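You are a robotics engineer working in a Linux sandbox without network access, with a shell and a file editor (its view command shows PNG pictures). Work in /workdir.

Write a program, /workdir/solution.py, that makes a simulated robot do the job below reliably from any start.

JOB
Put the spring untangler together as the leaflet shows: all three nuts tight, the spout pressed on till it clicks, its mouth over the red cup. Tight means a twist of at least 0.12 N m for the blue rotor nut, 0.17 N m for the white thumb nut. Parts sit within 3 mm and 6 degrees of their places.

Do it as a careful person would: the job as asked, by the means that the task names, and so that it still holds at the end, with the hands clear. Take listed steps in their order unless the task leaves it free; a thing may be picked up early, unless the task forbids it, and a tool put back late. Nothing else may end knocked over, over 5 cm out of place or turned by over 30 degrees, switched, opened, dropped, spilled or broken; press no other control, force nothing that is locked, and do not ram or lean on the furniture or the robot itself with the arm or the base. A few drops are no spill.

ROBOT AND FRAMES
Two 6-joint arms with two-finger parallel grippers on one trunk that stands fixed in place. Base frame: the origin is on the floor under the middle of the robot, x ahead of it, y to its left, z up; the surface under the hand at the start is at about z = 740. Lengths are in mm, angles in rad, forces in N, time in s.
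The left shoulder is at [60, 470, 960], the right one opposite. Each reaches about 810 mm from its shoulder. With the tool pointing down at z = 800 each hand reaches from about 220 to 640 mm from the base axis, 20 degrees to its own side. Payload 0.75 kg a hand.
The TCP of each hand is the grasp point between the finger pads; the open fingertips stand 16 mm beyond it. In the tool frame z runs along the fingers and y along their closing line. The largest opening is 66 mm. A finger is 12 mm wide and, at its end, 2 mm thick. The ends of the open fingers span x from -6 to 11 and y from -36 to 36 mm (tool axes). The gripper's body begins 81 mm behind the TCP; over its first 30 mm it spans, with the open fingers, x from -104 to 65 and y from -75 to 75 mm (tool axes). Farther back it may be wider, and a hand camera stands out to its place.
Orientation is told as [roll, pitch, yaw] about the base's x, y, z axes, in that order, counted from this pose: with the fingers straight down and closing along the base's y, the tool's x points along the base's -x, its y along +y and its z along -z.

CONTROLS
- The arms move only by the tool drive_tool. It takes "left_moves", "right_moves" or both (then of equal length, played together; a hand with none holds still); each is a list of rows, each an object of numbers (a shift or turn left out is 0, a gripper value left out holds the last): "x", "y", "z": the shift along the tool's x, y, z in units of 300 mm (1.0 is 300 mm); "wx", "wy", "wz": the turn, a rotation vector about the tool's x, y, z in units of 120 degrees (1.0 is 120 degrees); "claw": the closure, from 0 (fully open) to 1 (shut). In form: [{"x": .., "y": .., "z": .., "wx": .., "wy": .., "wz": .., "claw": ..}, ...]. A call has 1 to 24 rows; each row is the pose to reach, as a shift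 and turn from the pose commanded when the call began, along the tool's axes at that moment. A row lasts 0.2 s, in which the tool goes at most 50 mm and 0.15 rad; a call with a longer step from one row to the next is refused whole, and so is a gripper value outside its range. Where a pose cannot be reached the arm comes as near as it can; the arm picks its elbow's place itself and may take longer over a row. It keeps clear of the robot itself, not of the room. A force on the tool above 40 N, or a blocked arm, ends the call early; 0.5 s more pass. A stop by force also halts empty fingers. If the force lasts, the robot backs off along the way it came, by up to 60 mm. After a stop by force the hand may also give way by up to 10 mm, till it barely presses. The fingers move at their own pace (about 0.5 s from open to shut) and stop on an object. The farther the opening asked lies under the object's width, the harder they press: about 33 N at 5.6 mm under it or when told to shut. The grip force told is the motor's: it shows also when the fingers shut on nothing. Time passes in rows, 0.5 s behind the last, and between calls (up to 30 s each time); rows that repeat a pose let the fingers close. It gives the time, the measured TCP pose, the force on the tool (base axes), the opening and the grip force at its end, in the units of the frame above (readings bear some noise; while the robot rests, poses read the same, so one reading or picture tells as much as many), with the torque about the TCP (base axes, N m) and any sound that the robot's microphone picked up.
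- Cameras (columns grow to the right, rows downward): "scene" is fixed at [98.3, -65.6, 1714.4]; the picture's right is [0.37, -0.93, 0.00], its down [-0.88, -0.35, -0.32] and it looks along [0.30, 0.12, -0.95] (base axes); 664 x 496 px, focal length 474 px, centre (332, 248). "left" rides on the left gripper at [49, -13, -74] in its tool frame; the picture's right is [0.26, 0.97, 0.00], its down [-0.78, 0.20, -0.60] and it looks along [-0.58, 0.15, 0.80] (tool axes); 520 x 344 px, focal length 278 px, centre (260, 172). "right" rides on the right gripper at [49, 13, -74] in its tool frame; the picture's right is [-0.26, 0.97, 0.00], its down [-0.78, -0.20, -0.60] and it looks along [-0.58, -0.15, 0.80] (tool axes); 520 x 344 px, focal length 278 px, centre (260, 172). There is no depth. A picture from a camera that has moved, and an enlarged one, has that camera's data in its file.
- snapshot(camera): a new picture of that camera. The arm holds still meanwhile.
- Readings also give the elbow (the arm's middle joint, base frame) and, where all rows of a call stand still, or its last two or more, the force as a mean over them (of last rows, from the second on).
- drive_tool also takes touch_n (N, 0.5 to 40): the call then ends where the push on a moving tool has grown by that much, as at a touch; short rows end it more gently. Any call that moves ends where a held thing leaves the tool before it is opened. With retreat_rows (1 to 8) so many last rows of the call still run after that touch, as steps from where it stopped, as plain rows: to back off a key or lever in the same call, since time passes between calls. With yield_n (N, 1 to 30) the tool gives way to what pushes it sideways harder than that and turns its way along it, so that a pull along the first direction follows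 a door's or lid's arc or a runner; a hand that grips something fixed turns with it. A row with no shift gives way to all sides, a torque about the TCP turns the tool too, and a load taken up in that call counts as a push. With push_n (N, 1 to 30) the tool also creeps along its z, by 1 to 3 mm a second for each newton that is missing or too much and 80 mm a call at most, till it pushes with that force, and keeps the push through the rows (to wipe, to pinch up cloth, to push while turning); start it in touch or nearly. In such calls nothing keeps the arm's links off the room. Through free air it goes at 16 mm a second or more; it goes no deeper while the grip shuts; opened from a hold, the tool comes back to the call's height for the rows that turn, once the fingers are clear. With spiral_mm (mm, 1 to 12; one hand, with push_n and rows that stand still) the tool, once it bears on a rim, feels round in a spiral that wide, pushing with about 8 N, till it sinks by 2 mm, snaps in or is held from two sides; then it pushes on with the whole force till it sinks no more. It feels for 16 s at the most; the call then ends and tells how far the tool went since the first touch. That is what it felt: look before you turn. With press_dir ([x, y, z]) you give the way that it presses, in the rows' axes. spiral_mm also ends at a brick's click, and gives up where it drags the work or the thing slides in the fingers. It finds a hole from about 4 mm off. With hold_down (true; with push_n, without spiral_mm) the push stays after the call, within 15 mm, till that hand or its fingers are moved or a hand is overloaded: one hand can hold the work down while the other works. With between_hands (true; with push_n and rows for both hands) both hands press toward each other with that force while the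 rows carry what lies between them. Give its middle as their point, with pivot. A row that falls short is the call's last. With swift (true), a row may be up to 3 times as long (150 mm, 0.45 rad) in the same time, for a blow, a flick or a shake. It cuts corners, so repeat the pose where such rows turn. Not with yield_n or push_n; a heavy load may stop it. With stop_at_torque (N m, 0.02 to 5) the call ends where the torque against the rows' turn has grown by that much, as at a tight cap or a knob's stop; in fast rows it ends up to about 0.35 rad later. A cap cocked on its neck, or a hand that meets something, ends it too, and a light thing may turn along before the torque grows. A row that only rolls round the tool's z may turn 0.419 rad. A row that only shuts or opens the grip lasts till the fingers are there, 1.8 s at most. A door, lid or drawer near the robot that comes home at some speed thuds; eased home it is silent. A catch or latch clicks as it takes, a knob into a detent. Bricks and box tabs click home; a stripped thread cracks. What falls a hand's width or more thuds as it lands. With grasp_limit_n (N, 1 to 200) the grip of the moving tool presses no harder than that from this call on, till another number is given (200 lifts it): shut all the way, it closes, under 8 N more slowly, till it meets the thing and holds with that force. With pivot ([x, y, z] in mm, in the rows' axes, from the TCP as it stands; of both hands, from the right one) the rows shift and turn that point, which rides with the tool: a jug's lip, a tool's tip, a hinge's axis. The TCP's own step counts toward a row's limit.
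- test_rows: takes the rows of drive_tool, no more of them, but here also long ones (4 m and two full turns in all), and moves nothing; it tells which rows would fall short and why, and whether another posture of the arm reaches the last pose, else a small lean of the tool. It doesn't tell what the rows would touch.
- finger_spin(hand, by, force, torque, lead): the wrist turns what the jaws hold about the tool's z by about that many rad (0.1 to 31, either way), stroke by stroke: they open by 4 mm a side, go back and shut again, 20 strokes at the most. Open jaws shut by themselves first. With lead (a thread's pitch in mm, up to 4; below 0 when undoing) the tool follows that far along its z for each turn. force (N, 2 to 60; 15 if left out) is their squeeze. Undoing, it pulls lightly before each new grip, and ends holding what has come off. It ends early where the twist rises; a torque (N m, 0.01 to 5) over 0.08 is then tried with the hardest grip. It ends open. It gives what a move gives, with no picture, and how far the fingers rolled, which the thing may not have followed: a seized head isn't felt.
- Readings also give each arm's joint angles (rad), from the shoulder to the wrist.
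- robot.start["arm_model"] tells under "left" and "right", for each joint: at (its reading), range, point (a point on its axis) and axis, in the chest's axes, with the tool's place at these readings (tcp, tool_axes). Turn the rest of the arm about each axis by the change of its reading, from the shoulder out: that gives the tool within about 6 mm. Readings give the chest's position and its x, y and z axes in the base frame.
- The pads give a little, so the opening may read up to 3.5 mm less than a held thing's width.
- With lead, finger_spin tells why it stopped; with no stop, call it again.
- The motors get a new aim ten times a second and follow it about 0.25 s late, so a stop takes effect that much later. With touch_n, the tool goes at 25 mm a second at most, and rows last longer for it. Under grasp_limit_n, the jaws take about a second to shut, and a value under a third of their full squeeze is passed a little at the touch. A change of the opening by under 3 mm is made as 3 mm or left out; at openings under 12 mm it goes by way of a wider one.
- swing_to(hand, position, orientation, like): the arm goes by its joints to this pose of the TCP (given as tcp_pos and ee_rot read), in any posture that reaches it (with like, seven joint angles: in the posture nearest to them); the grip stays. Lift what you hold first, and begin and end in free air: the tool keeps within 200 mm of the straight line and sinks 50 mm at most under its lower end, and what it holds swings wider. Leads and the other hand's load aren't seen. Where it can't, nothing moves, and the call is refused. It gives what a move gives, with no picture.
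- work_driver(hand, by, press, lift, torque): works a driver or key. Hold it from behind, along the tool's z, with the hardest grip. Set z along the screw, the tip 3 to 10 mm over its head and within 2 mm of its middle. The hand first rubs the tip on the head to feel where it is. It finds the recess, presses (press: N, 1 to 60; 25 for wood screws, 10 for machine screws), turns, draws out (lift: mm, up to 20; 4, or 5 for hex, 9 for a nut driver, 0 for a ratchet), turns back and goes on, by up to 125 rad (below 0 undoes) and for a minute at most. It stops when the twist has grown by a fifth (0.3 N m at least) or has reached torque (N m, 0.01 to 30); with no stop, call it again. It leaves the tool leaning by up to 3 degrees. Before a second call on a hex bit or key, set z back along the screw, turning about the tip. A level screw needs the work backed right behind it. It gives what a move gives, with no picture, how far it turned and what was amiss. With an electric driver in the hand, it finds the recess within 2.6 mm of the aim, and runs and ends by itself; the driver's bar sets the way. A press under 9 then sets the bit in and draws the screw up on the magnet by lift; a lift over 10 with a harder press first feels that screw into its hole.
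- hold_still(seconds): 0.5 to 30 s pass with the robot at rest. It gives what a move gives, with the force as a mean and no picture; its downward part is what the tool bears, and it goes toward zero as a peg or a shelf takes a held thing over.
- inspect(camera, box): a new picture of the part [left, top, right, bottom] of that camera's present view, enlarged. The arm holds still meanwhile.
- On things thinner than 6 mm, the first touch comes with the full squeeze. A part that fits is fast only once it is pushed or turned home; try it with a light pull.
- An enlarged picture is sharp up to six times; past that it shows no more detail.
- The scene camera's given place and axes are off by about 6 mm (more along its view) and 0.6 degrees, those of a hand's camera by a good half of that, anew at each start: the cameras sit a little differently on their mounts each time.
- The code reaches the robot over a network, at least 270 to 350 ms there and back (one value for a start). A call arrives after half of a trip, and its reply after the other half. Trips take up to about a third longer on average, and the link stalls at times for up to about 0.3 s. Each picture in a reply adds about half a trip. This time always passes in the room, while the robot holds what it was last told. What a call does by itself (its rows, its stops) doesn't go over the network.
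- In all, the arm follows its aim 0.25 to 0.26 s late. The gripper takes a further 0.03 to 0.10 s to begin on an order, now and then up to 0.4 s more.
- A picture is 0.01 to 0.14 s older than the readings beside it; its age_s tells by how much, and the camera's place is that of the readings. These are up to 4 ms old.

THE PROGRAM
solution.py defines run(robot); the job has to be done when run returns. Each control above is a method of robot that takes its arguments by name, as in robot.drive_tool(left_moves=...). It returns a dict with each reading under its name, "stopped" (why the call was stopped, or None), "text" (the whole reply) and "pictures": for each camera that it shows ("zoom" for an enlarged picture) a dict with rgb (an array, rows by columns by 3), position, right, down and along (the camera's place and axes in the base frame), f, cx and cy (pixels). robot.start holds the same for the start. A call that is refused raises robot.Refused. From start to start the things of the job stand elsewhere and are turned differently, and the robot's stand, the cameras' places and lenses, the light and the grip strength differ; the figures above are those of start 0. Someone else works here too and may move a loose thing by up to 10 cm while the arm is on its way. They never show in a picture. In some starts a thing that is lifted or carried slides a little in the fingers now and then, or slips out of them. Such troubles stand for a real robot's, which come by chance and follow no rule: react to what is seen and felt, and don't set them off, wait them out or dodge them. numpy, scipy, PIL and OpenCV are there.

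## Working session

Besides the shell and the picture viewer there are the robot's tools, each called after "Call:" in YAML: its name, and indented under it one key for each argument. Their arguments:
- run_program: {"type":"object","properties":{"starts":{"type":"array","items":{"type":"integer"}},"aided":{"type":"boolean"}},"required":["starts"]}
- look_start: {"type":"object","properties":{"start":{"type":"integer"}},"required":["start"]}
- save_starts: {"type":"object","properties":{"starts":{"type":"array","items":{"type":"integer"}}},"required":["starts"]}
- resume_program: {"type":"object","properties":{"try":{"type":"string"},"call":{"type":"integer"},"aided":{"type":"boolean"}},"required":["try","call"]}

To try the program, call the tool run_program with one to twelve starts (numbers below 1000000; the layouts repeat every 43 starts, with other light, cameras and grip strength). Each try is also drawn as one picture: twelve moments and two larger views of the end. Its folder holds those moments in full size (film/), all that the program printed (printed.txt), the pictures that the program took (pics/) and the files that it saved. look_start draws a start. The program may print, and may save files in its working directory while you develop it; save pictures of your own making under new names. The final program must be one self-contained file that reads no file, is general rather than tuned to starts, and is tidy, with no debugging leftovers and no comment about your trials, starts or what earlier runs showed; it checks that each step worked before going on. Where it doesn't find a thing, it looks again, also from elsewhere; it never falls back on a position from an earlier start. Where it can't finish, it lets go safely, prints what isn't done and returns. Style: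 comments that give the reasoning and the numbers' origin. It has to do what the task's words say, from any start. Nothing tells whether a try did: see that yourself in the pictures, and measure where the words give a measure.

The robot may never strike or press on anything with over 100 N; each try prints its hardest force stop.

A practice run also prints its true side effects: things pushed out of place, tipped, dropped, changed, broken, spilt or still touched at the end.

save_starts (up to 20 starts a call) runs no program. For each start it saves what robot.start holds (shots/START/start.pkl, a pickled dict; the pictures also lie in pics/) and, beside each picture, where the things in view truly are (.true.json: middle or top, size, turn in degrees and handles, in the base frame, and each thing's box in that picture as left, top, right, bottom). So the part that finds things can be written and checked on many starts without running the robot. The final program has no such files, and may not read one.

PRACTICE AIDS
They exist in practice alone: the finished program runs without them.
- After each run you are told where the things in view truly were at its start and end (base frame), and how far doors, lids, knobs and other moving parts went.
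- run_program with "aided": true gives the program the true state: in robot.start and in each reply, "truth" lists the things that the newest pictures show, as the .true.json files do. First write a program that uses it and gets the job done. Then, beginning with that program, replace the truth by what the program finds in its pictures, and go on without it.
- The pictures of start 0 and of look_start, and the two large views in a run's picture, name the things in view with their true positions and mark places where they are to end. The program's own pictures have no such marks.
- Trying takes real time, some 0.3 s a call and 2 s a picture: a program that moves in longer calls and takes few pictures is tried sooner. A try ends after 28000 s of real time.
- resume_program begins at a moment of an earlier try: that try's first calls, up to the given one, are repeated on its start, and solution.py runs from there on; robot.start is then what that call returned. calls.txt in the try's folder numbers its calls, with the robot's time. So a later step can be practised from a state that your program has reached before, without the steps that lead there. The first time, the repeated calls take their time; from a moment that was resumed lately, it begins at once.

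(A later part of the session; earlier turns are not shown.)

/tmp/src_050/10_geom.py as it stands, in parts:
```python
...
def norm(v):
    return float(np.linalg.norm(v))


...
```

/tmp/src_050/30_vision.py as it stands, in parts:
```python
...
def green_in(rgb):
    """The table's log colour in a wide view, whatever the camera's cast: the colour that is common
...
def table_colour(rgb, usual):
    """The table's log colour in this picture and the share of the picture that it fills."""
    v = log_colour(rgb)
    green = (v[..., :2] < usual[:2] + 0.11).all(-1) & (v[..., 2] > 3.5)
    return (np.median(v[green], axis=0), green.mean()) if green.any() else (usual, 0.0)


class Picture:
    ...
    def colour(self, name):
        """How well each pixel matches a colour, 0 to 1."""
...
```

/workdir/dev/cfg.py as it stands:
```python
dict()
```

```bash
cd /workdir; cat dev/debug.py; cat dev/replay.py; cat runs/051_start262/pics/930_zoom.json; cat src/50_room.py
```

```text
# ============================================================ development only
import pickle, time, os, sys, traceback
np.set_printoptions(suppress=True, linewidth=200, precision=2)
NAMES = {'untangler base': 'base', 'orange rotor': 'rotor', 'clear drum': 'drum', 'black drum lid': 'lid', 'red catch cup': 'cup',
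         'yellow funnel': 'funnel', 'blue rotor nut': 'blue nut', 'white thumb nut': 'white nut', 'grey outlet spout': 'spout', 'peg board': 'board'}
DBG = dict(n=0, truth=[], fits=0, t=0, trace=open('trace.txt', 'w'), t0=time.time(), rec=[])
def tilt_of(T): return np.arccos(np.clip(T[2, 2], -1, 1))
def tr(*a): print('[%d]' % DBG['n'], *a, file=DBG['trace'], flush=True)
def log(*a):
    tr('#', *a); line = '[%d t%.0f] ' % (DBG['n'], DBG['t']) + ' '.join(map(str, a)); open('log.txt', 'a').write(line + '\n')
    if str(a[0]).startswith(('END', 'Traceback')): print(line, flush=True)
_call = Rig.call
def call(self, name, **k):
    r = _call(self, name, **k); DBG['n'] += 1; DBG['t'] = r.get('t', DBG['t'])
    if r.get('truth'): DBG['truth'] = r['truth']
    if DBG.get('deaf'): self.clicked = False
    if DBG.get('raw'): open('raw.txt', 'a').write('[%d] %s\n%s\n' % (DBG['n'], [k for k in r if not k.startswith(('left', 'right'))], r['text']))
    for h, a in self.arms.items():
        if h + '_moves' in k or k.get('hand') == h:
            T = a.tool(); tr(name[:5], h[0], len(k.get(h + '_moves', [])), T[:3, 3].round(1), 'F', a.force, 'M', a.torque, 'o', a.opening, r.get(h + '_finger_force'),
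                             {x: y for x, y in k.items() if 'moves' not in x} or '', r['stopped'] or '')
    head = r['text'].split('\nt:')[0] if not r['text'].startswith('t:') else ''
    extra = [l for l in r['text'].split('\n') if not l.startswith(('t:', 'left', 'right', 'chest', 'truth', 'taken')) and 'times;' not in l and l.strip()]
    if extra and name not in ('snapshot', 'inspect'): tr('   TEXT', ' | '.join(extra)[:600])
    return r
Rig.call = call
_fit = fit
def fit(pictures, body, prior, cov, others=(), **k):
    t0 = time.time(); f = _fit(pictures, body, prior, cov, others, **k); p = pictures[0]
    name = next((n for n, s in SHAPES.items() if s is body[0][0]), 'fingers')
    if DBG.get('quiet'): return f
    g = gap(prior, f.T); DBG['fits'] += 1
    tr('   fit', name, p.camera, 'f%d' % p.f, 'e%.2f p%.2f a%.2f n%d' % (f.edges, f.paint, f.all_round, f.count), g[:3], g[3:] / DEG, f.T[:3, 3], '%.1fs' % (time.time() - t0))
    im = p.rgb.copy()
    for u in Sight(p, body, f.T, others).uv.round().astype(int): im[u[1], u[0]] = (255, 0, 255)
    os.makedirs('fits', exist_ok=True); cv2.imwrite('fits/%04d_%s.jpg' % (DBG['n'], name.replace(' ', '')), im[..., ::-1], [1, 92])
    if DBG.get('keep') and name not in ('fingers',):
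        import copy; q = copy.copy(p); q.cache = {}; nm = {id(s): n for n, s in SHAPES.items()}
        q = dict(q.__dict__); q['blinds'] = [(nm.get(id(s), p.opening), A) for s, A in p.blinds]
        DBG['rec'].append((DBG['n'], name, q, [(nm[id(s)], A) for s, A in body], f.T, prior, cov, [(nm[id(s)], A) for s, A in others]))
    return f
def true_pose(t):
    name = NAMES[t['name']]; R = rz(t['yaw'] * DEG)
    if name == 'base': return pose(np.array([*t['centre'][:2], 740]) - R @ [34, 0, 0], R)
    return pose((*t['centre'][:2], t['foot_top_z'][0]), R)
def show_truth(job, *names):
    ts = [t for t in DBG['truth'] if t['name'] in NAMES]; b = [t for t in ts if NAMES[t['name']] == 'base']
    for t in ts:
        if NAMES[t['name']] in names and b: log('   TRUE', NAMES[t['name']], apply(inv(true_pose(b[0])), t['centre']).round(1), 'tilt', t['tilt'], 'z', np.array(t['foot_top_z']) - 740, 'yaw', t['yaw'] - b[0]['yaw'])
def stub_survey(job):
    for arm in job.arms.values(): arm.follow(np.linspace(arm.q, arm.joints(PARKED[arm.hand]), 8)[1:])
    p = job.rig.snapshot('scene'); truth = [t for t in DBG['truth'] if t['name'] in NAMES]; job.clutter.carve(p)
    job.base.T = true_pose([t for t in truth if NAMES[t['name']] == 'base'][0]); B0 = job.base.T
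    z = job.rig.close_up('scene', apply(B0, skin('base')[::50]), 20)
    f = fit([z], alone('base'), B0, seen_from(z.told, B0, 6, .6) + spread(1, 1)); job.clutter.explain(apply(B0, skin('base')))
    wide = job.calibrate([(z, inv(z.pose) @ f.T, f.information)]); job.rig.place(p); job.clutter = Clutter()
    for w in [p] + wide: job.clutter.carve(w); w.cache.clear()
    E = job.base.T @ inv(B0)
    for t in truth:
        if NAMES[t['name']] in ('base', 'spout'): continue
        part = next(q for q in job.parts + [job.board] if q.name == NAMES[t['name']] and q.T is None); part.T = levelled(part.name, E @ true_pose(t))
    for q, T in job.things(): job.clutter.explain(apply(T, skin(q.name)))
def draw_map(job, name):
    im = np.zeros((620, 1120, 3), np.uint8); P = job.room().points; P = P[np.argsort(P[:, 2])]
    u, v = (520 - P[:, 1]).astype(int).clip(0, 1117), (760 - P[:, 0]).astype(int).clip(0, 617)
    c = cv2.applyColorMap(((P[:, 2] - 740).clip(0, 255)).astype(np.uint8)[:, None], cv2.COLORMAP_TURBO)[:, 0]
    for a, b in product((0, 1, 2), repeat=2): im[v + a, u + b] = c
    E = job.clutter.xy[abs(job.clutter.inland()) < 2.6]; im[(760 - E[:, 0]).astype(int).clip(0, 617), (520 - E[:, 1]).astype(int).clip(0, 1117)] = 255
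    cv2.imwrite(name, im)
def finish():
    if DBG['rec']: pickle.dump(DBG['rec'], open('fits.pkl', 'wb'))
class _P(pickle.Pickler):
    def persistent_id(self, o):
        if o is DBG.get('robot'): return ('robot',)
        if isinstance(o, type) and globals().get(o.__name__) is o and o.__module__ == Job.__module__: return ('g', o.__name__)
        if isinstance(o, Shape): return next((('shape', n) for n, s in SHAPES.items() if s is o), None)
        if isinstance(o, Hold): return next((('hold', n, i) for n, hs in HOLDS.items() for i, h in enumerate(hs) if h is o), None)
class _U(pickle.Unpickler):
    def persistent_load(self, k):
        return DBG['robot'] if k[0] == 'robot' else globals()[k[1]] if k[0] == 'g' else SHAPES[k[1]] if k[0] == 'shape' else HOLDS[k[1]][min(k[2], len(HOLDS[k[1]]) - 1)]
def checkpoint(job):
    DBG['robot'] = job.rig.robot
    for p in list(job.rig.lenses.values()) + list(getattr(job, 'views', [])): p.cache.clear()
    _P(open('state_%d.pkl' % DBG['n'], 'wb')).dump(job)
def restore(robot, run, n):
    DBG['robot'] = robot; DBG['n'] = n
    job = _U(open('/workdir/runs/%s/state_%d.pkl' % (run, n), 'rb')).load(); job.__dict__.setdefault('shunned', []); return job
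DBG['homes'] = []
_home, _play = Arm.home_in, Arm.play
def play(self, aims, *a, **k):
    q, aim = self.q.copy(), self.aim.copy(); r = _play(self, aims, *a, **k)
    if DBG.get('homing') is not None: DBG['homing'].append((q, aim, self.aim.copy(), self.q.copy()))
    return r
def home_in(self, T, *a, **k):
    DBG['homing'] = []; ok = _home(self, T, *a, **k)
    DBG['homes'].append((DBG['n'], self.hand, self.joints(T, self.q), ok, a, k, DBG['homing'])); tr('   home', ok, len(DBG['homing'])); DBG['homing'] = None
    pickle.dump(DBG['homes'], open('homes.pkl', 'wb')); return ok
Arm.play, Arm.home_in = play, home_in
DBG['moves'] = []
_follow = Arm.follow
def follow(self, path, *a, **k):
    q0, aim0 = self.q.copy(), self.aim.copy(); r = _follow(self, path, *a, **k)
    DBG['moves'].append((DBG['n'], self.hand, q0, aim0, np.array(path), self.aim.copy(), self.q.copy(), r['stopped'], sys._getframe(1).f_code.co_name, sys._getframe(3).f_code.co_name))
    pickle.dump(DBG['moves'], open('moves.pkl', 'wb')); return r
Arm.follow = follow
# replay.py run start... : rebuilds the state after the survey from a run's pictures -> dev/lay/K.pkl
import os, sys, json, glob
os.makedirs('/tmp/h', exist_ok=True); os.makedirs('/workdir/dev/lay', exist_ok=True); os.chdir('/tmp/h')
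for f in sorted(glob.glob('/workdir/src/*.py')) + ['/workdir/dev/debug.py']: exec(compile(open(f).read(), f, 'exec'))
from PIL import Image
DBG['quiet'] = True
def one(k):
    run = '%s_start%d' % (sys.argv[1], k); d = '/workdir/runs/' + run
    n = max(int(f.split('_')[-1][:-4]) for f in glob.glob(d + '/state_*.pkl'))
    count = sum(l.split()[-1] in ('inspect', 'snapshot') and int(l.split()[0]) > n for l in open(d + '/calls.txt') if l[0].isdigit())
    files = sorted(glob.glob(d + '/pics/*.png'))[-count:]
    class R:
        class Refused(Exception): pass
        def inspect(s, camera, box=None):
            f = files.pop(0); p = dict(json.load(open(f[:-3] + 'json')), rgb=np.array(Image.open(f).convert('RGB')))
            return dict(pictures={'zoom': p, camera: p}, stopped=None, text='')
        snapshot = inspect
    job = restore(R(), run, n)
    def park(self, arm): arm.q = arm.joints(PARKED[arm.hand]); arm.forget_aim()
    Job.park = park; job.survey()
    _P(open('/workdir/dev/lay/%d.pkl' % k, 'wb')).dump(job) if not [p.cache.clear() for p in job.rig.lenses.values()] is None else 0
    return k, len(files), [p.name for p in job.parts if p.T is None]
from multiprocessing import Pool
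cv2.setNumThreads(1)
for r in Pool(2).imap(one, [int(a) for a in sys.argv[2:]]): print(r)
{"position": [298.6, 31.3, 857.4], "right": [-0.0649, -0.9977, -0.0205], "down": [-0.8183, 0.0414, 0.5733], "along": [-0.5711, 0.054, -0.8191], "f": 1103.4, "cx": 309.6, "cy": 402.2, "age_s": 0.023}

# ------------------------------------------------------------------------------- keeping clear

@lru_cache(maxsize=None)
def gripper(opening):
    """Points on the gripper in the tool frame, each with the radius that it stands for."""
    fingers, hand = fingers_shape(opening), hand_shape().skin(13)
    near, far = fingers.skin(3), fingers.skin(7)
    fingers = np.vstack([near[near[:, 2] > -6], far[far[:, 2] <= -6]])
    return np.vstack([np.c_[fingers, np.where(fingers[:, 2] > -6, 0, 1.5)],
                      np.c_[hand, np.full(len(hand), 6.0)]])


def forearm(hand, q):
    """The same for the forearm, which is up to 70 mm thick. At a long reach it lies low."""
    axis = rz(-MIRROR[hand] * q[5]) @ ry(-q[4]) @ UP
    return np.c_[-HAND * UP - np.outer(np.linspace(0, FOREARM, 21), axis), np.full(21, 35.0)]


class Room:
    """Obstacles as a cloud of points."""

    def __init__(self, *clouds):
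        self.points = np.vstack([np.empty((0, 3)), *clouds])
        self.tree = cKDTree(np.vstack([(0, 0, -1000), self.points]), balanced_tree=False)

    def clearance(self, T, cloud, most=20.0):
        points, radii = apply(T, cloud[:, :3]), cloud[:, 3]
        d = self.tree.query(points, distance_upper_bound=most + radii.max())[0]
        return min(float((d - radii).min()), most)


def smeared(points, mm):
    """Where a thing's points may come to lie if it ends up this far from where it is meant to."""
    return np.vstack([points[k % 2::2] + rz(k * PI / 3) @ (mm, 0, 0) for k in range(6)])


def above_table(T, cloud):
    return float((cloud[:, :3] @ T[2, :3] - cloud[:, 3]).min()) + T[2, 3] - TABLE


class Clutter:
    """Whatever has no model, as a height map. A spot is free once any camera has seen the green
    table through it, and a thing reaches up only as far as such free spots let it."""
    CELL, LEVELS = 5.0, np.arange(2.0, 270, 8)

    def __init__(self):
        self.xy = np.stack(np.mgrid[150:760:self.CELL, -600:520:self.CELL], -1)
        self.levels = np.full(self.xy.shape[:2], len(self.LEVELS))
        self.paper = np.zeros(self.levels.shape, bool)
        # A rod may lie just clear of the table, so two low heights have to be seen free as well.
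        self.rods = {z: np.ones(self.levels.shape, bool) for z in (7, 12)}

    def carve(self, picture):
        def shows(mask, xy, z):
            seen = apply(inv(picture.pose), np.c_[xy, np.full(len(xy), TABLE + z)])
            uv = picture.pixels(seen)
            ok = (seen[:, 2] > 20) & picture.inside(uv, 0)
            ok[ok] = mask[tuple(uv[ok].round().astype(int).T[::-1])]
            return ok
        green = ndimage.binary_erosion(picture.colour("green") > 0.6)
        for k, z in enumerate(self.LEVELS):
            cells = self.levels > k
            self.levels[cells] = np.where(shows(green, self.xy[cells], z), k, self.levels[cells])
        for z, cells in self.rods.items():
            cells[cells] = ~shows(green, self.xy[cells], z)
        pale = shows(picture.colour("white") > 0.5, self.xy.reshape(-1, 2), 0)
        self.paper |= pale.reshape(self.paper.shape)

    def explain(self, points, margin=9.0):
        """Takes out the cells under a thing that has a model."""
        hull = ConvexHull(points[:, :2]).equations
        for cells in (self.levels, *self.rods.values()):
            cells[(self.xy @ hull[:, :2].T + hull[:, 2] < margin).all(-1)] = 0

    def depth(self, free):
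        return ndimage.distance_transform_edt(~free) * self.CELL

    def inland(self):
        """How far each spot lies within the table's edge. The table's side is green too, which
        puts the edge up to 10 mm too far out."""
        top = ndimage.binary_opening(self.levels == 0, np.ones((5, 5)))
        hull = ConvexHull(self.xy[top]).equations
        return -(self.xy @ hull[:, :2].T + hull[:, 2]).max(-1) - 7

    def cells(self, points):
        """Indices into the map."""
        ij = ((points[..., :2] - self.xy[0, 0]) / self.CELL).round().astype(int)
        return tuple(np.moveaxis(ij.clip(0, np.array(self.levels.shape) - 1), -1, 0))

    def space(self, points):
        """A map of how far each spot is from these points and from the table's edge."""
        taken = np.zeros((2, *self.levels.shape), bool)
        taken[0][self.cells(points)] = True
        taken[1][self.cells(points[points[:, 2] > TABLE + 60])] = True
        # The gripper needs more room beside tall things. Cells that were never seen to be free
        # are mostly shadows of things that have a model, so those count for less.
        return np.min([self.depth(taken[0]), self.depth(taken[1]) - 12,
                       self.depth(self.levels > 0) + 10, self.inland()], axis=0)

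    def points(self):
        free, on_table = self.levels == 0, self.inland() > 5
        # The leaflets are the wide pale things; they are tents, 265 high with sides of slope 3.
        leaflet = ndimage.binary_opening(self.paper & ~free & (free.sum(0) > 10), np.ones((22, 22)))
        leaflet = ndimage.binary_dilation(leaflet, iterations=3)
        depth = self.depth(free)
        limit = np.where(leaflet, 10 + 3 * depth, np.minimum(30 + 6 * depth, 130) * on_table)
        height = np.minimum(np.r_[0, self.LEVELS + 4][self.levels], limit)
        height *= ndimage.binary_opening(~free, np.ones((2, 2)))      # single cells are grain
        for z, cells in self.rods.items():
            height = np.maximum(height, (z + 4) * cells * on_table)
        # Thin things such as springs show smaller than they are.
        wide = ndimage.binary_opening(~free, np.ones((12, 12)))
        wide = ndimage.binary_dilation(wide, iterations=3)
        height = np.maximum(height, ndimage.maximum_filter((height + 4) * (height > 0) * ~wide, 3))
        lowest = ndimage.minimum_filter(height, 3)
        out = [np.c_[self.xy[height > 0], TABLE + height[height > 0]]]
        for z in self.LEVELS:
            side = (lowest <= z) & (z < height)
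            out.append(np.c_[self.xy[side], np.full(side.sum(), TABLE + z)])
        return np.vstack(out)


# The front edge of the robot's own platform, which stands 90 mm above the table.
PLATFORM = np.mgrid[150:196:9, -600:601:9, 790:836:9].reshape(3, -1).T.astype(float)


def strain(arm, T, like=None):
    """How awkward it is for the arm to hold the tool at T (inf if it can't), and the posture."""
    q = arm.joints(T, like)
    if q is None or q[4] < 0.25 or abs(q[3]) > 1.45 or abs(q[5]) > 2.9:
        return np.inf, None
    # Near full stretch the arm's friction is felt many times over along its reach.
    stretch = norm(T[:3, 3] - HAND * T[:3, 2] - SHOULDER[arm.hand])
    if stretch > 597:
        return np.inf, None
    lean = np.arccos(np.clip(-T[2, 2], -1, 1))
    return ((max(stretch - 500, 0) / 45) ** 2 + (lean / 0.55) ** 2 + q[3] ** 2
            + (q[5] / 3.5) ** 2), q


def backed(T, distance):
    return T @ pose((0, 0, -distance))


def raised(T, height):
    return pose((0, 0, height)) @ T


def route(arm, goal, room, cloud):
    """Joint postures to `goal` by the lowest way that keeps 20 mm clear, or less near its ends;
    and by how much the best way falls short of that, as a share of what may be risked."""
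    def lifted(q, height):
        T = arm.tool(q)
        if T[2, 3] >= height:
            return []
        axis, path = unit(np.cross(UP, SHOULDER[arm.hand] - T[:3, 3])), []
        for z in np.linspace(T[2, 3], height, int((height - T[2, 3]) / 50) + 2)[1:]:
            for lean in np.arange(0, 0.8, 0.04):      # high up, the wrist doesn't reach as far out
                up = pose((*T[:2, 3], z), turn(lean * axis) @ T[:3, :3])
                if norm(up[:3, 3] - HAND * up[:3, 2] - SHOULDER[arm.hand]) < 598:
                    break
            q = arm.joints(up, q)
            if q is None:
                break
            path.append(q)
        return path

    def clear(q):
        T = arm.tool(q)
        return min(room.clearance(T, cloud), room.clearance(T, forearm(arm.hand, q)),
                   above_table(T, cloud))
    ends = [(arm.tool(q), clear(q) - 2) for q in (arm.q, goal)]
    best = -np.inf, None
    for height in (0, 840, 890, 940, 990, 1040, 1100, 1160):
        corners = [arm.q, *lifted(arm.q, height), *lifted(goal, height)[::-1], goal]
        path, spare = [], 0.0
        for a, b in zip(corners, corners[1:]):
            count = int(abs((b - a) * (3, 3, 2, 1, 1, 0.6)).max() / 0.1) + 2   # by each one's lever
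            path += list(np.linspace(a, b, count)[1:])
        for q in path:
            wanted = min([19] + [c + 0.2 * norm(arm.tool(q)[:3, 3] - T[:3, 3]) for T, c in ends])
            # A slow arm keeps within about 5 mm of its way.
            spare = min(spare, (clear(q) - wanted) / max(wanted - 6, 8))
            if spare < best[0]:
                break
        if spare > best[0]:
            best = spare, path
        if spare >= 0:
            break
    return best[1], -best[0]
```

```bash
cd /workdir; cat > /tmp/c1.py <<'EOF'
import glob, json, sys
from PIL import Image
for f in sorted(glob.glob('/workdir/src/*.py')): exec(compile(open(f).read(), f, 'exec'))
d='/workdir/runs/051_start262/pics/'
def load(n):
    f=d+n; return dict(json.load(open(f[:-3]+'json')), rgb=np.array(Image.open(f).convert('RGB')))
usual=green_in(load('000_left.png')['rgb']) if glob.glob(d+'000_left.png') else green_in(load('926_left.png')['rgb'])
print(usual)
for n,(u,v) in (('927_zoom.png',(275,240)),('930_zoom.png',(280,270)),('931_zoom.png',(270,215)),('996_zoom.png',(280,270))):
    data=load(n); g,share=table_colour(data['rgb'],usual); p=Picture(data,g,'left')
    w=p.colour('white'); hue,st,light=p.cache['hue']
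    print(n,g.round(2),round(share,2),'white',w[v-4:v+4,u-4:u+4].mean().round(2),'strength',st[v-4:v+4,u-4:u+4].mean().round(2),'light',light[v-4:v+4,u-4:u+4].mean().round(2), data['rgb'][v,u])
EOF
python3 /tmp/c1.py; sed -n '/def nut/,/^def /p' src/20_shapes.py; grep -n "white\|grey\|dark" src/*.py
```

```text
[-0.15 -0.25  4.5 ]
927_zoom.png [-0.12 -0.22  4.4 ] 0.77 white 1.0 strength 0.05 light 0.8 [195 175 159]
930_zoom.png [-0.12 -0.22  4.36] 0.47 white 0.14 strength 0.07 light -0.04 [77 68 60]
931_zoom.png [-0.12 -0.23  4.46] 0.52 white 0.44 strength 0.06 light 0.08 [97 87 76]
996_zoom.png [-0.12 -0.22  4.4 ] 0.48 white 0.08 strength 0.07 light -0.07 [79 71 62]
def nut_shape(colour, r, height, boss):
    s = Shape()
    s.cone(0, 0, 0, 5.6, boss, outline=False)
    s.cone(0, 0, 5.6, height, r)
    s.circle(0, 0, height, r, step=1)
    s.circle(0, 0, 5.6, r)
    s.circle(0, 0, height, 3.05, step=0.6)
    s.paint_ring(colour, 0, 0, height, r - 2.5, 12)
    s.paint_ring(colour, 0, 0, height, 5.5, 6)
    s.paint_ring(colour, 0, 0, 10, r, 10, (1, 0))
    s.paint("dark", [(0, 0, height), (0, 0, 0)], [UP, -UP])
    s.bottom(colour, boss, 3.05)
    return s


def drum_shape():
src/10_geom.py:3:Order, from the leaflet: base, rotor, blue nut, drum, lid, two white nuts, cup, spout, funnel.
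src/20_shapes.py:154:    s.paint("grey", [(x, y, 10) for x in range(-48, 120, 24) for y in (-52, -26, 26, 52)])
src/20_shapes.py:163:    s.paint_ring("grey", 0, 0, DISC_TOP, 26, 12)
src/20_shapes.py:181:    s.paint_ring("grey", DISH_X, 0, DISH_TOP, 14, 6)
src/20_shapes.py:213:    s.paint("dark", [(0, 0, height), (0, 0, 0)], [UP, -UP])
src/20_shapes.py:251:    s.paint("dark", [(x * k, y, LID_THICK) for k in (1, -1) for x, y in
src/20_shapes.py:254:    s.paint_ring("grey", SPIGOT_X, 0, SPIGOT_TOP, 6.2, 6)
src/20_shapes.py:255:    s.paint_ring("dark", 0, 0, 0, 34, 10, (0, -1))
src/20_shapes.py:307:    s.paint("white", inside, (0, 0, 0))                       # no normal: seen from any side
src/20_shapes.py:328:          "white nut": nut_shape("white", 12.1, 15, 7.6)}
src/25_parts.py:62:    for name, width in (("blue nut", 23), ("white nut", 24.4)):
src/25_parts.py:98:            Part("white nut", (0, ROD_Y, LID_TOP), ROD_TIP - LID_TOP),
src/25_parts.py:99:            Part("white nut", (0, -ROD_Y, LID_TOP), ROD_TIP - LID_TOP),
src/25_parts.py:120:    rests = {"blue nut": [side, over], "white nut": [side, over], "cup": [side, over],
src/30_vision.py:6:# of any view, gives each camera's cast: neutral grey lies this far from it.
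src/30_vision.py:25:    there while the grey that goes with it, of leaflets and robot, is common too."""
src/30_vision.py:56:        """The picture smoothed; the square root evens out the grain between light and dark."""
src/30_vision.py:88:                low, high = {"grey": (-0.5, -0.2), "white": (-0.1, 0.3), "dark": (-0.1, -0.4)}[name]
src/50_room.py:68:        pale = shows(picture.colour("white") > 0.5, self.xy.reshape(-1, 2), 0)
src/70_fitting.py:8:TWIST = {"blue nut": 0.22, "white nut": 0.27}
src/70_fitting.py:14:STAND_OFF = {"blue nut": THREAD, "white nut": THREAD, "spout": 4.0}
src/80_job.py:9:        rotor, blue, drum, lid, white, twin, cup, spout, funnel = self.parts
src/80_job.py:10:        # One white nut alone would tip the lid, so the first waits just over its seat.
src/80_job.py:18:                ("run the first white nut down", lambda: self.add_nut(white, 0.6)),
src/80_job.py:19:                ("screw the second white nut tight", lambda: self.add_nut(twin)),
src/80_job.py:20:                ("screw the first white nut tight", lambda: self.add_nut(white)),
```

```bash
cd /workdir; cat > /tmp/st1.py <<'EOF'
import glob,re,collections,numpy as np
rows=[]
for f in sorted(glob.glob('/workdir/runs/0[345]*/trace.txt')):
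    L=open(f).read().split('\n')
    for i,l in enumerate(L):
        m=re.match(r'\[(\d+)\]\s+fit (.+?) (left|right|scene) f(\d+) e([\d.]+) p([\d.]+) a([\d.]+) n(\d+) \[(.*?)\] \[(.*?)\] \[(.*?)\]',l)
        if m and m[3]!='scene' and m[2] not in('base','fingers','board','drum'):
            z=float(m[11].split()[2]); g=np.linalg.norm([float(x) for x in m[9].split()])
            nxt=next((x for x in L[i+1:i+9] if '] # ' in x),'')
            rows.append((f.split('/')[3],int(m[1]),m[2],int(m[4]),float(m[5]),float(m[6]),float(m[7]),int(m[8]),z,g,nxt))
print(len(rows))
for name in ('white nut','blue nut','spout','cup','funnel','rotor','lid'):
    r=[x for x in rows if x[2]==name and x[8]<775 and x[9]<4 and x[7]>=20]
    good=[x for x in r if x[5]>0.45 and x[4]>0.45]
    print(name,len(r),'edges q',np.quantile([x[4] for x in good],[.01,.05,.25,.5]).round(2),'paint q',np.quantile([x[5] for x in r if x[4]>0.7],[0,.01,.05,.25,.5]).round(2))
    for x in r:
        if x[5]<=0.5 and x[4]>0.6 and name!='lid': print('   ',x[:9],round(x[9],1),x[10][:60])
EOF
python3 /tmp/st1.py | head -120; cat dev/full.py
```

```text
7646
white nut 883 edges q [0.47 0.48 0.51 0.54] paint q [0.   0.33 0.5  0.87 0.97]
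    ('037_start65', 182, 'white nut', 1661, 0.7, 0.41, 0.19, 139, 751.71) 1.2 
    ('037_start65', 188, 'white nut', 1661, 0.7, 0.39, 0.24, 139, 752.39) 0.9 
    ('038_start110', 240, 'white nut', 1677, 0.61, 0.06, 0.2, 80, 751.72) 1.6 
    ('038_start65', 182, 'white nut', 1648, 0.72, 0.43, 0.18, 139, 751.36) 1.8 
    ('038_start65', 188, 'white nut', 1648, 0.72, 0.41, 0.22, 139, 751.75) 1.3 
    ('038_start65', 227, 'white nut', 1648, 0.79, 0.5, 0.1, 139, 752.42) 1.8 
    ('038_start65', 239, 'white nut', 1648, 0.7, 0.3, 0.19, 138, 753.34) 2.0 
    ('048_start33', 160, 'white nut', 1677, 0.8, 0.48, 0.12, 138, 750.68) 3.3 
    ('049_start33', 1055, 'white nut', 1648, 0.72, 0.0, 0.06, 77, 750.3) 2.2 
blue nut 296 edges q [0.46 0.47 0.51 0.56] paint q [0.95 0.95 0.95 0.95 0.95]
spout 223 edges q [0.69 0.74 0.8  0.83] paint q [0.6  0.77 0.9  0.99 1.  ]
cup 179 edges q [0.55 0.76 0.88 0.93] paint q [0.56 0.7  0.8  0.9  0.99]
funnel 222 edges q [0.67 0.7  0.86 0.92] paint q [0.82 0.87 0.91 0.96 0.98]
rotor 1491 edges q [0.6  0.63 0.67 0.7 ] paint q [0.63 0.76 0.88 1.   1.  ]
lid 319 edges q [0.61 0.67 0.73 0.77] paint q [0.05 0.18 0.38 0.71 0.87]
def check_truth(job):
    """Compares the believed poses of the loose parts with the truth."""
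    ts = [t for t in DBG['truth'] if t['name'] in NAMES]
    b = [t for t in ts if NAMES[t['name']] == 'base']
    if not b or job.base.T is None: return
    E = job.base.T @ inv(true_pose(b[0])); out = []
    for p in job.loose() + [job.board] * (job.board.T is not None):
        c = [apply(E, t['centre']) for t in ts if NAMES[t['name']] == p.name]
        if c: out.append('%s %.0f/%.0f' % (p.name, min(norm(x - middle_of(p.name, p.T)) for x in c), tilt_of(p.T) / DEG))
    log('   off/tilt:', ', '.join(out))
def go_on(job, first, last=99):
    steps = job.steps(); k = first
    try:
        while k < min(len(steps), last):
            job.next_step = k; checkpoint(job); log('STEP', k, steps[k][0])
            if not job.persist(steps[k][1]): break
            if k == 1: draw_map(job, 'map.png'); check_truth(job)
            k += 1
        if k == last: job.next_step = k; checkpoint(job); log('STEP', k, '(saved)')
        job.leave()
    except Exception:
        log(traceback.format_exc()[-1500:])
    log('END at step', k, 'of', len(steps)); finish()
def run(robot):
    cfg = eval(open('/workdir/dev/cfg.py').read())
    for n, drops in cfg.get('drops', {}).items():
        if cfg.get('resume') or norm(np.subtract(pickle.load(open('/workdir/shots/%d/start.pkl' % n, 'rb'))['left_tcp_pos'], robot.start['left_tcp_pos'])) < 0.5: DBG['drops'] = dict(drops)
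    DBG.update(cfg.get('dbg', {}))
    if cfg.get('resume'):
        job = restore(robot, *cfg['resume']); go_on(job, job.next_step, cfg.get('last', 99))
    else: go_on(Job(robot), 0, cfg.get('last', 99))
_put_on = Fitter.put_on
def put_on(self, part, arm):
    if part.name in DBG.get('drops', {}):
        T = self.carried(part, self.grip_of(arm), self.base.T @ part.place, self.room(), part.turns, part.hover)
        at = self.base.T[:3, :3] @ DBG['drops'].pop(part.name)
        self.travel(arm, pose(at * (1, 1, 0)) @ raised(T, part.hover) @ inv(arm.holding[1]))
        self.slide(arm, pose(at) @ raised(T, part.hover) @ inv(arm.holding[1]))
        log('  TEST DROP', part.name); arm.open_to(part.hold.opening, grasp_limit_n=200); self.feel_held(arm, True)
    _put_on(self, part, arm)
Fitter.put_on = put_on
_press = Fitter.press_home
def press_home(self, part, arm):
    if DBG.pop('nopress', 0) and not self.rig.clicked:
        arm.relax(); fast = self.is_fast(arm); log('  TEST fast', fast)
        if not fast: raise Trouble('TEST loose')
    _press(self, part, arm)
Fitter.press_home = press_home
```

```bash
cd /workdir; for f in runs/0[345]*/trace.txt; do grep -B2 "isn't where it was" $f | sed "s#^#$(echo $f | cut -d/ -f2) #" | grep -v "^.* --$" | cut -c1-150; done | head -120
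cat >> /tmp/st1.py <<'EOF'
print()
for name in ('white nut','blue nut'):
  for lo,hi in ((0,900),(900,1300),(1300,2000)):
    r=[x for x in rows if x[2]==name and x[8]<745 and x[9]<3 and x[7]>=20 and x[5]>0.8 and lo<=x[3]<hi]
    if r: print(name,lo,len(r),np.quantile([x[4] for x in r],[0,.01,.05,.25,.5,.9]).round(2),np.quantile([x[6] for x in r],[0,.01,.05,.25,.5]).round(2),np.quantile([x[5] for x in r],[0,.01,.05,.25,.5]).round(2))
EOF
python3 /tmp/st1.py | tail -7
```

```text
030_start15 [249]    fit rotor left f592 e0.25 p0.54 n138 [ 26.41 -16.38  -2.  ] [ 6.32  4.07 -0.1 ] [283.35  62.68 738.  ] 0.1s
030_start15 [249]    fit rotor left f592 e0.23 p0.60 n129 [ 25.08 -24.45  -7.09] [ 5.04 -2.97  9.83] [281.9   66.63 732.91] 0.1s
030_start15 [249] #   the rotor isn't where it was
030_start15 [989]    fit cup left f527 e0.13 p0.00 n126 [ 0.08 -1.17 17.53] [-11.44   0.01   0.  ] [523.2  187.37 763.92] 0.3s
030_start15 [990]    fit cup left f422 e0.18 p0.00 n67 [ 2.94 -1.77 31.78] [-19.14   0.7   -0.37] [510.8  194.42 761.06] 0.2s
030_start15 [990] #   the cup isn't where it was
030_start15 [1246]    fit cup left f531 e0.12 p0.00 n136 [-0.08  2.05 17.57] [-7.    0.06  0.  ] [520.16 181.22 764.08] 0.2s
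030_start15 [1247]    fit cup left f434 e0.19 p0.00 n67 [ 2.   -6.98 33.2 ] [-17.63   1.22  -0.02] [510.38 196.39 762.  ] 0.2s
030_start15 [1247] #   the cup isn't where it was
031_start12 [508]    fit white nut left f1006 e0.04 p0.00 n132 [ 0.29 -0.22  0.03] [-0.01  0.01 -0.  ] [299.   299.9  740.02] 0.1s
031_start12 [509]    fit white nut left f475 e0.17 p0.00 n17 [-44.29   8.57  -5.01] [-0.27 -1.45 -0.  ] [254.42 308.7  734.97] 0.1s
031_start12 [509] #   the white nut isn't where it was
031_start3 [193]    fit lid left f456 e0.09 p0.13 n329 [ 7.45  6.12 -0.02] [-0.06  0.03  5.01] [403.38 190.83 739.98] 0.2s
031_start3 [194]    fit lid left f399 e0.16 p0.47 n291 [25.76 12.49  6.45] [-0.3   1.95 -6.46] [392.23 174.97 746.45] 0.2s
031_start3 [194] #   the lid isn't where it was
031_start5 [1533]    fit spout left f571 e0.15 p0.92 n104 [ 0.38 -0.18 -5.61] [ 0.96 -6.26 -1.09] [439.05 172.53 778.95] 0.1s
031_start5 [1534]    fit spout left f481 e0.31 p0.95 n118 [16.98  7.46 -9.26] [  2.72 -10.4    5.42] [444.   156.16 786.36] 0.1s
031_start5 [1534] #   the spout isn't where it was
031_start9 [1166]    fit spout left f687 e0.19 p0.90 n134 [ 8.35  4.27 -3.43] [ 1.25  2.12 -4.92] [384.7  210.14 764.46] 0.2s
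031_start9 [1167]    fit spout left f521 e0.31 p0.95 n143 [  5.43  17.02 -16.97] [44.49  3.89 -0.94] [380.98 223.96 776.68] 0.2s
031_start9 [1167] #   the spout isn't where it was
031_start9 [1186]    fit spout left f685 e0.05 p0.62 n103 [-7.05 21.89 -1.67] [ 5.    0.58 -9.1 ] [389.58 174.44 884.84] 0.2s
031_start9 [1187]    fit spout left f541 e0.38 p0.91 n100 [-19.    25.82   6.65] [10.64  2.31  5.04] [384.07 169.07 871.86] 0.2s
031_start9 [1187] #   the spout isn't where it was
032_start21 [206]    fit white nut left f1152 e0.29 p1.00 n81 [-0.04  0.49 -1.87] [ 0.01 -0.06 -0.  ] [595.98 137.32 762.13] 0.1s
032_start21 [207]    fit white nut left f510 e0.39 p0.17 n133 [-3.01  4.2   2.61] [  9.77 -17.26  -0.01] [592.98 142.32 765.09] 0.1s
032_start21 [207] #   the white nut isn't where it was
032_start22 [985]    fit funnel right f675 e0.23 p0.77 n185 [2.76 0.36 7.29] [-5.4  -3.31  0.  ] [ 336.27 -333.73  745.9 ] 0.1s
032_start22 [986]    fit funnel right f541 e0.40 p0.96 n147 [-3.57 27.28  7.89] [23.94 12.06 -0.03] [ 314.73 -349.58  738.8 ] 0.1s
032_start22 [986] #   the funnel isn't where it was
032_start23 [709]    fit white nut left f976 e0.07 p0.00 n132 [-3.31  3.33 -0.13] [-0.  0. -0.] [296.29  13.12 740.45] 0.2s
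032_start23 [710]    fit white nut left f602 e0.01 p0.00 n106 [-31.39  18.8   -2.04] [-0.67 -1.13 -0.  ] [264.24  12.45 738.54] 0.1s
032_start23 [710] #   the white nut isn't where it was
032_start25 [668]    fit white nut right f937 e0.05 p0.00 n132 [-0.82  1.31 -0.01] [-0.01  0.    0.  ] [ 326.15 -206.33  739.99] 0.1s
032_start25 [669]    fit white nut right f583 e0.02 p0.00 n27 [-41.17 -12.84  -4.67] [ 0.32 -1.45 -0.  ] [ 285.8  -220.48  735.33] 0.1s
032_start25 [669] #   the white nut isn't where it was
032_start26 [147]    fit rotor left f573 e0.15 p0.50 n203 [ 19.8  -38.64   1.31] [  1.52  11.77 -22.05] [407.21 257.48 741.31] 0.4s
032_start26 [147]    fit rotor left f573 e0.17 p0.50 n200 [ 10.18 -40.78   2.58] [12.89 11.12 -0.32] [405.33 256.88 742.58] 0.4s
032_start26 [147] #   the rotor isn't where it was
032_start27 [250]    fit blue nut left f919 e0.11 p0.00 n126 [-8.37 -0.27 -0.11] [-0.01 -0.05 -0.  ] [307.5  -54.76 739.89] 0.2s
032_start27 [251]    fit blue nut left f566 e0.47 p0.00 n57 [-11.8   40.11  -3.74] [-0.74 -0.07 -0.  ] [304.07 -14.39 736.26] 0.2s
032_start27 [251] #   the blue nut isn't where it was
032_start29 [485]    fit drum left f514 e0.03 p0.00 n385 [0.83 1.26 0.  ] [-0.05  0.04 -0.  ] [584.17 208.61 739.4 ] 0.1s
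032_start29 [486]    fit drum left f443 e0.15 p0.00 n391 [ 4.97 28.66 -4.32] [12.7 -6.7 -0. ] [595.24 234.02 735.08] 0.1s
032_start29 [486] #   the drum isn't where it was
037_start72 [1082]    fit cup right f582 e0.22 p0.00 a0.06 n256 [-4.72 10.82 -0.06] [-0.12 -0.28 -0.  ] [ 356.24 -224.49  739.94] 0.2s
037_start72 [1083]    fit cup right f491 e0.25 p0.08 a0.08 n244 [ -6.51  13.91 -17.42] [-3.32 -3.38  0.  ] [ 354.45 -221.4   722.58] 0.2s
037_start72 [1083] #   the cup isn't where it was
037_start94 [479]    fit drum left f516 e0.05 p0.00 a0.01 n388 [ 5.3  -2.57  0.1 ] [ 0.08 -0.19  0.  ] [524.39 294.22 740.1 ] 0.9s
037_start94 [480]    fit drum left f453 e0.06 p0.00 a0.01 n415 [ 6.83 -5.44 -0.34] [-3.16 -2.5   0.  ] [525.93 291.35 739.66] 0.6s
037_start94 [480] #   the drum isn't where it was
038_start102 [298]    fit blue nut right f975 e0.06 p0.00 a0.07 n127 [ 0.51 -0.27 -0.01] [0. 0. 0.] [356.4   31.9  739.99] 0.1s
038_start102 [299]    fit blue nut right f597 e0.07 p0.00 a0.09 n23 [-29.85 -24.01  -4.52] [ 0.7  -0.91 -0.  ] [326.03   8.16 735.48] 0.1s
038_start102 [299] #   the blue nut isn't where it was
038_start108 [184]    fit white nut right f928 e0.05 p0.00 a0.06 n132 [-1.22  1.89  0.03] [-0.    0.01  0.  ] [ 362.78 -113.7   740.03] 0.7s
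038_start108 [185]    fit white nut right f579 e0.04 p0.00 a0.09 n19 [-39.29 -21.15  -3.37] [ 0.75 -1.39 -0.  ] [ 324.71 -136.74  736.63] 0.5s
038_start108 [185] #   the white nut isn't where it was
038_start110 [852]    fit white nut right f970 e0.08 p0.00 a0.06 n132 [-0.91 -2.38 -0.03] [ 0.01  0.01 -0.  ] [ 300.96 -221.18  739.81] 0.1s
038_start110 [853]    fit white nut right f597 e0.03 p0.00 a0.10 n17 [-15.87  42.47  -3.72] [-1.49 -0.58 -0.  ] [ 256.06 -235.99  736.12] 0.1s
038_start110 [853] #   the white nut isn't where it was
038_start110 [912]    fit white nut right f983 e0.09 p0.85 a0.07 n99 [ -0.1  -23.96  -0.1 ] [6.61 0.04 0.  ] [354.35  34.97 762.18] 0.1s
038_start110 [913]    fit white nut right f615 e0.22 p0.83 a0.07 n133 [ -9.95 -16.18  -8.24] [52.81 -6.69  0.24] [357.34  45.82 772.03] 0.1s
038_start110 [913] #   the white nut isn't where it was
038_start3 [289]    fit rotor left f585 e0.03 p0.00 a0.03 n183 [-0.12 -0.6  -0.32] [-0.86  0.37 -2.29] [299.73 131.1  739.17] 0.1s
038_start3 [289]    fit rotor left f585 e0.02 p0.00 a0.04 n138 [  0.97 -10.32  -0.5 ] [ 0.85  0.45 10.27] [308.86 134.82 738.99] 0.1s
038_start3 [289] #   the rotor isn't where it was
038_start65 [320]    fit cup right f604 e0.02 p0.00 a0.03 n257 [ 0.48  1.22 -0.01] [ 0.   -0.02 -0.  ] [ 319.05 -196.97  739.99] 0.2s
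038_start65 [321]    fit cup right f505 e0.01 p0.00 a0.03 n94 [-25.46 -16.18  -7.05] [ 1.84 -2.86  0.  ] [ 293.12 -214.38  732.95] 0.1s
038_start65 [321] #   the cup isn't where it was
043_start138 [572]    fit white nut left f946 e0.06 p0.00 a0.07 n132 [ 0.    0.44 -0.01] [ 0. -0. -0.] [331.8  -26.9  739.99] 0.1s
043_start138 [573]    fit white nut left f593 e0.04 p0.00 a0.06 n97 [-35.61   5.27  -1.47] [-0.28 -1.21 -0.  ] [296.19 -22.07 738.53] 0.1s
043_start138 [573] #   the white nut isn't where it was
043_start142 [701]    fit funnel right f594 e0.12 p0.63 a0.03 n217 [-16.09  17.74   0.2 ] [-0.08 -0.13 -0.  ] [ 317.22 -197.21  740.2 ] 0.2s
043_start142 [702]    fit funnel right f496 e0.35 p0.90 a0.30 n246 [ -5.32  22.5  -17.5 ] [-11.06 -16.45  -0.02] [ 327.99 -192.44  722.5 ] 0.2s
043_start142 [702] #   the funnel isn't where it was
043_start147 [150]    fit drum left f663 e0.02 p0.00 a0.03 n245 [ 3.57  0.02 -0.01] [ 0.04  0.11 -0.  ] [544.87 244.7  739.99] 0.4s
043_start147 [151]    fit drum left f547 e0.06 p0.00 a0.02 n247 [-25.13  21.75   1.07] [10.34  3.67  0.05] [516.17 266.44 741.07] 0.5s
043_start147 [151] #   the drum isn't where it was
049_start41 [211]    fit rotor left f472 e0.26 p0.58 a0.18 n146 [27.49 32.77  8.34] [ -6.11 -11.54 -16.31] [257.12 254.92 748.21] 0.1s
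049_start41 [211]    fit rotor left f472 e0.22 p0.50 a0.10 n152 [28.07 33.44 -1.07] [ -7.41  -4.77 -35.18] [246.96 249.95 738.81] 0.1s
049_start41 [211] #   the rotor isn't where it was
049_start77 [155]    fit rotor left f481 e0.22 p0.68 a0.14 n167 [26.02 23.04  2.25] [-1.26  6.55 -1.59] [333.97 143.38 742.13] 0.1s
049_start77 [155]    fit rotor left f481 e0.23 p0.78 a0.16 n173 [33.03 12.58 -2.86] [-8.35  5.71 -6.49] [335.25 146.66 737.02] 0.1s
049_start77 [155] #   the rotor isn't where it was
050_start247 [150]    fit rotor right f503 e0.01 p0.00 a0.03 n180 [0.23 0.59 0.1 ] [-0.09 -0.32 -0.92] [382.09  -3.5  740.1 ] 0.3s
050_start247 [150]    fit rotor right f503 e0.01 p0.00 a0.03 n176 [ 1.1   0.98 -0.71] [-0.53  0.41 -2.  ] [381.89  -2.66 739.29] 0.3s
050_start247 [150] #   the rotor isn't where it was
050_start253 [482]    fit lid left f468 e0.08 p0.13 a0.04 n246 [-0.98  0.82  0.23] [ 0.06 -0.07 -1.26] [420.79 302.4  740.15] 0.1s
050_start253 [483]    fit lid left f367 e0.13 p0.44 a0.06 n282 [-22.97  21.06   1.31] [-3.41  0.87 20.62] [393.29 314.09 741.23] 0.2s
050_start253 [483] #   the lid isn't where it was

white nut 0 48 [0.44 0.44 0.47 0.53 0.55 0.75] [0.31 0.31 0.35 0.4  0.44] [0.86 0.87 0.91 0.96 0.98]
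white nut 900 398 [0.25 0.41 0.45 0.49 0.52 0.56] [0.09 0.27 0.3  0.37 0.41] [0.84 0.86 0.89 0.95 0.97]
white nut 1300 39 [0.05 0.05 0.1  0.29 0.6  0.74] [0.04 0.04 0.04 0.16 0.49] [0.81 0.81 0.82 0.87 0.92]
blue nut 0 16 [0.53 0.54 0.56 0.64 0.7  0.76] [0.33 0.35 0.42 0.52 0.56] [0.95 0.95 0.95 0.95 0.95]
blue nut 900 206 [0.35 0.42 0.45 0.49 0.54 0.63] [0.28 0.29 0.33 0.39 0.43] [0.95 0.95 0.95 0.95 0.95]
blue nut 1300 6 [0.7  0.7  0.71 0.76 0.81 0.86] [0.57 0.57 0.59 0.66 0.68] [0.95 0.95 0.95 0.95 0.96]
```

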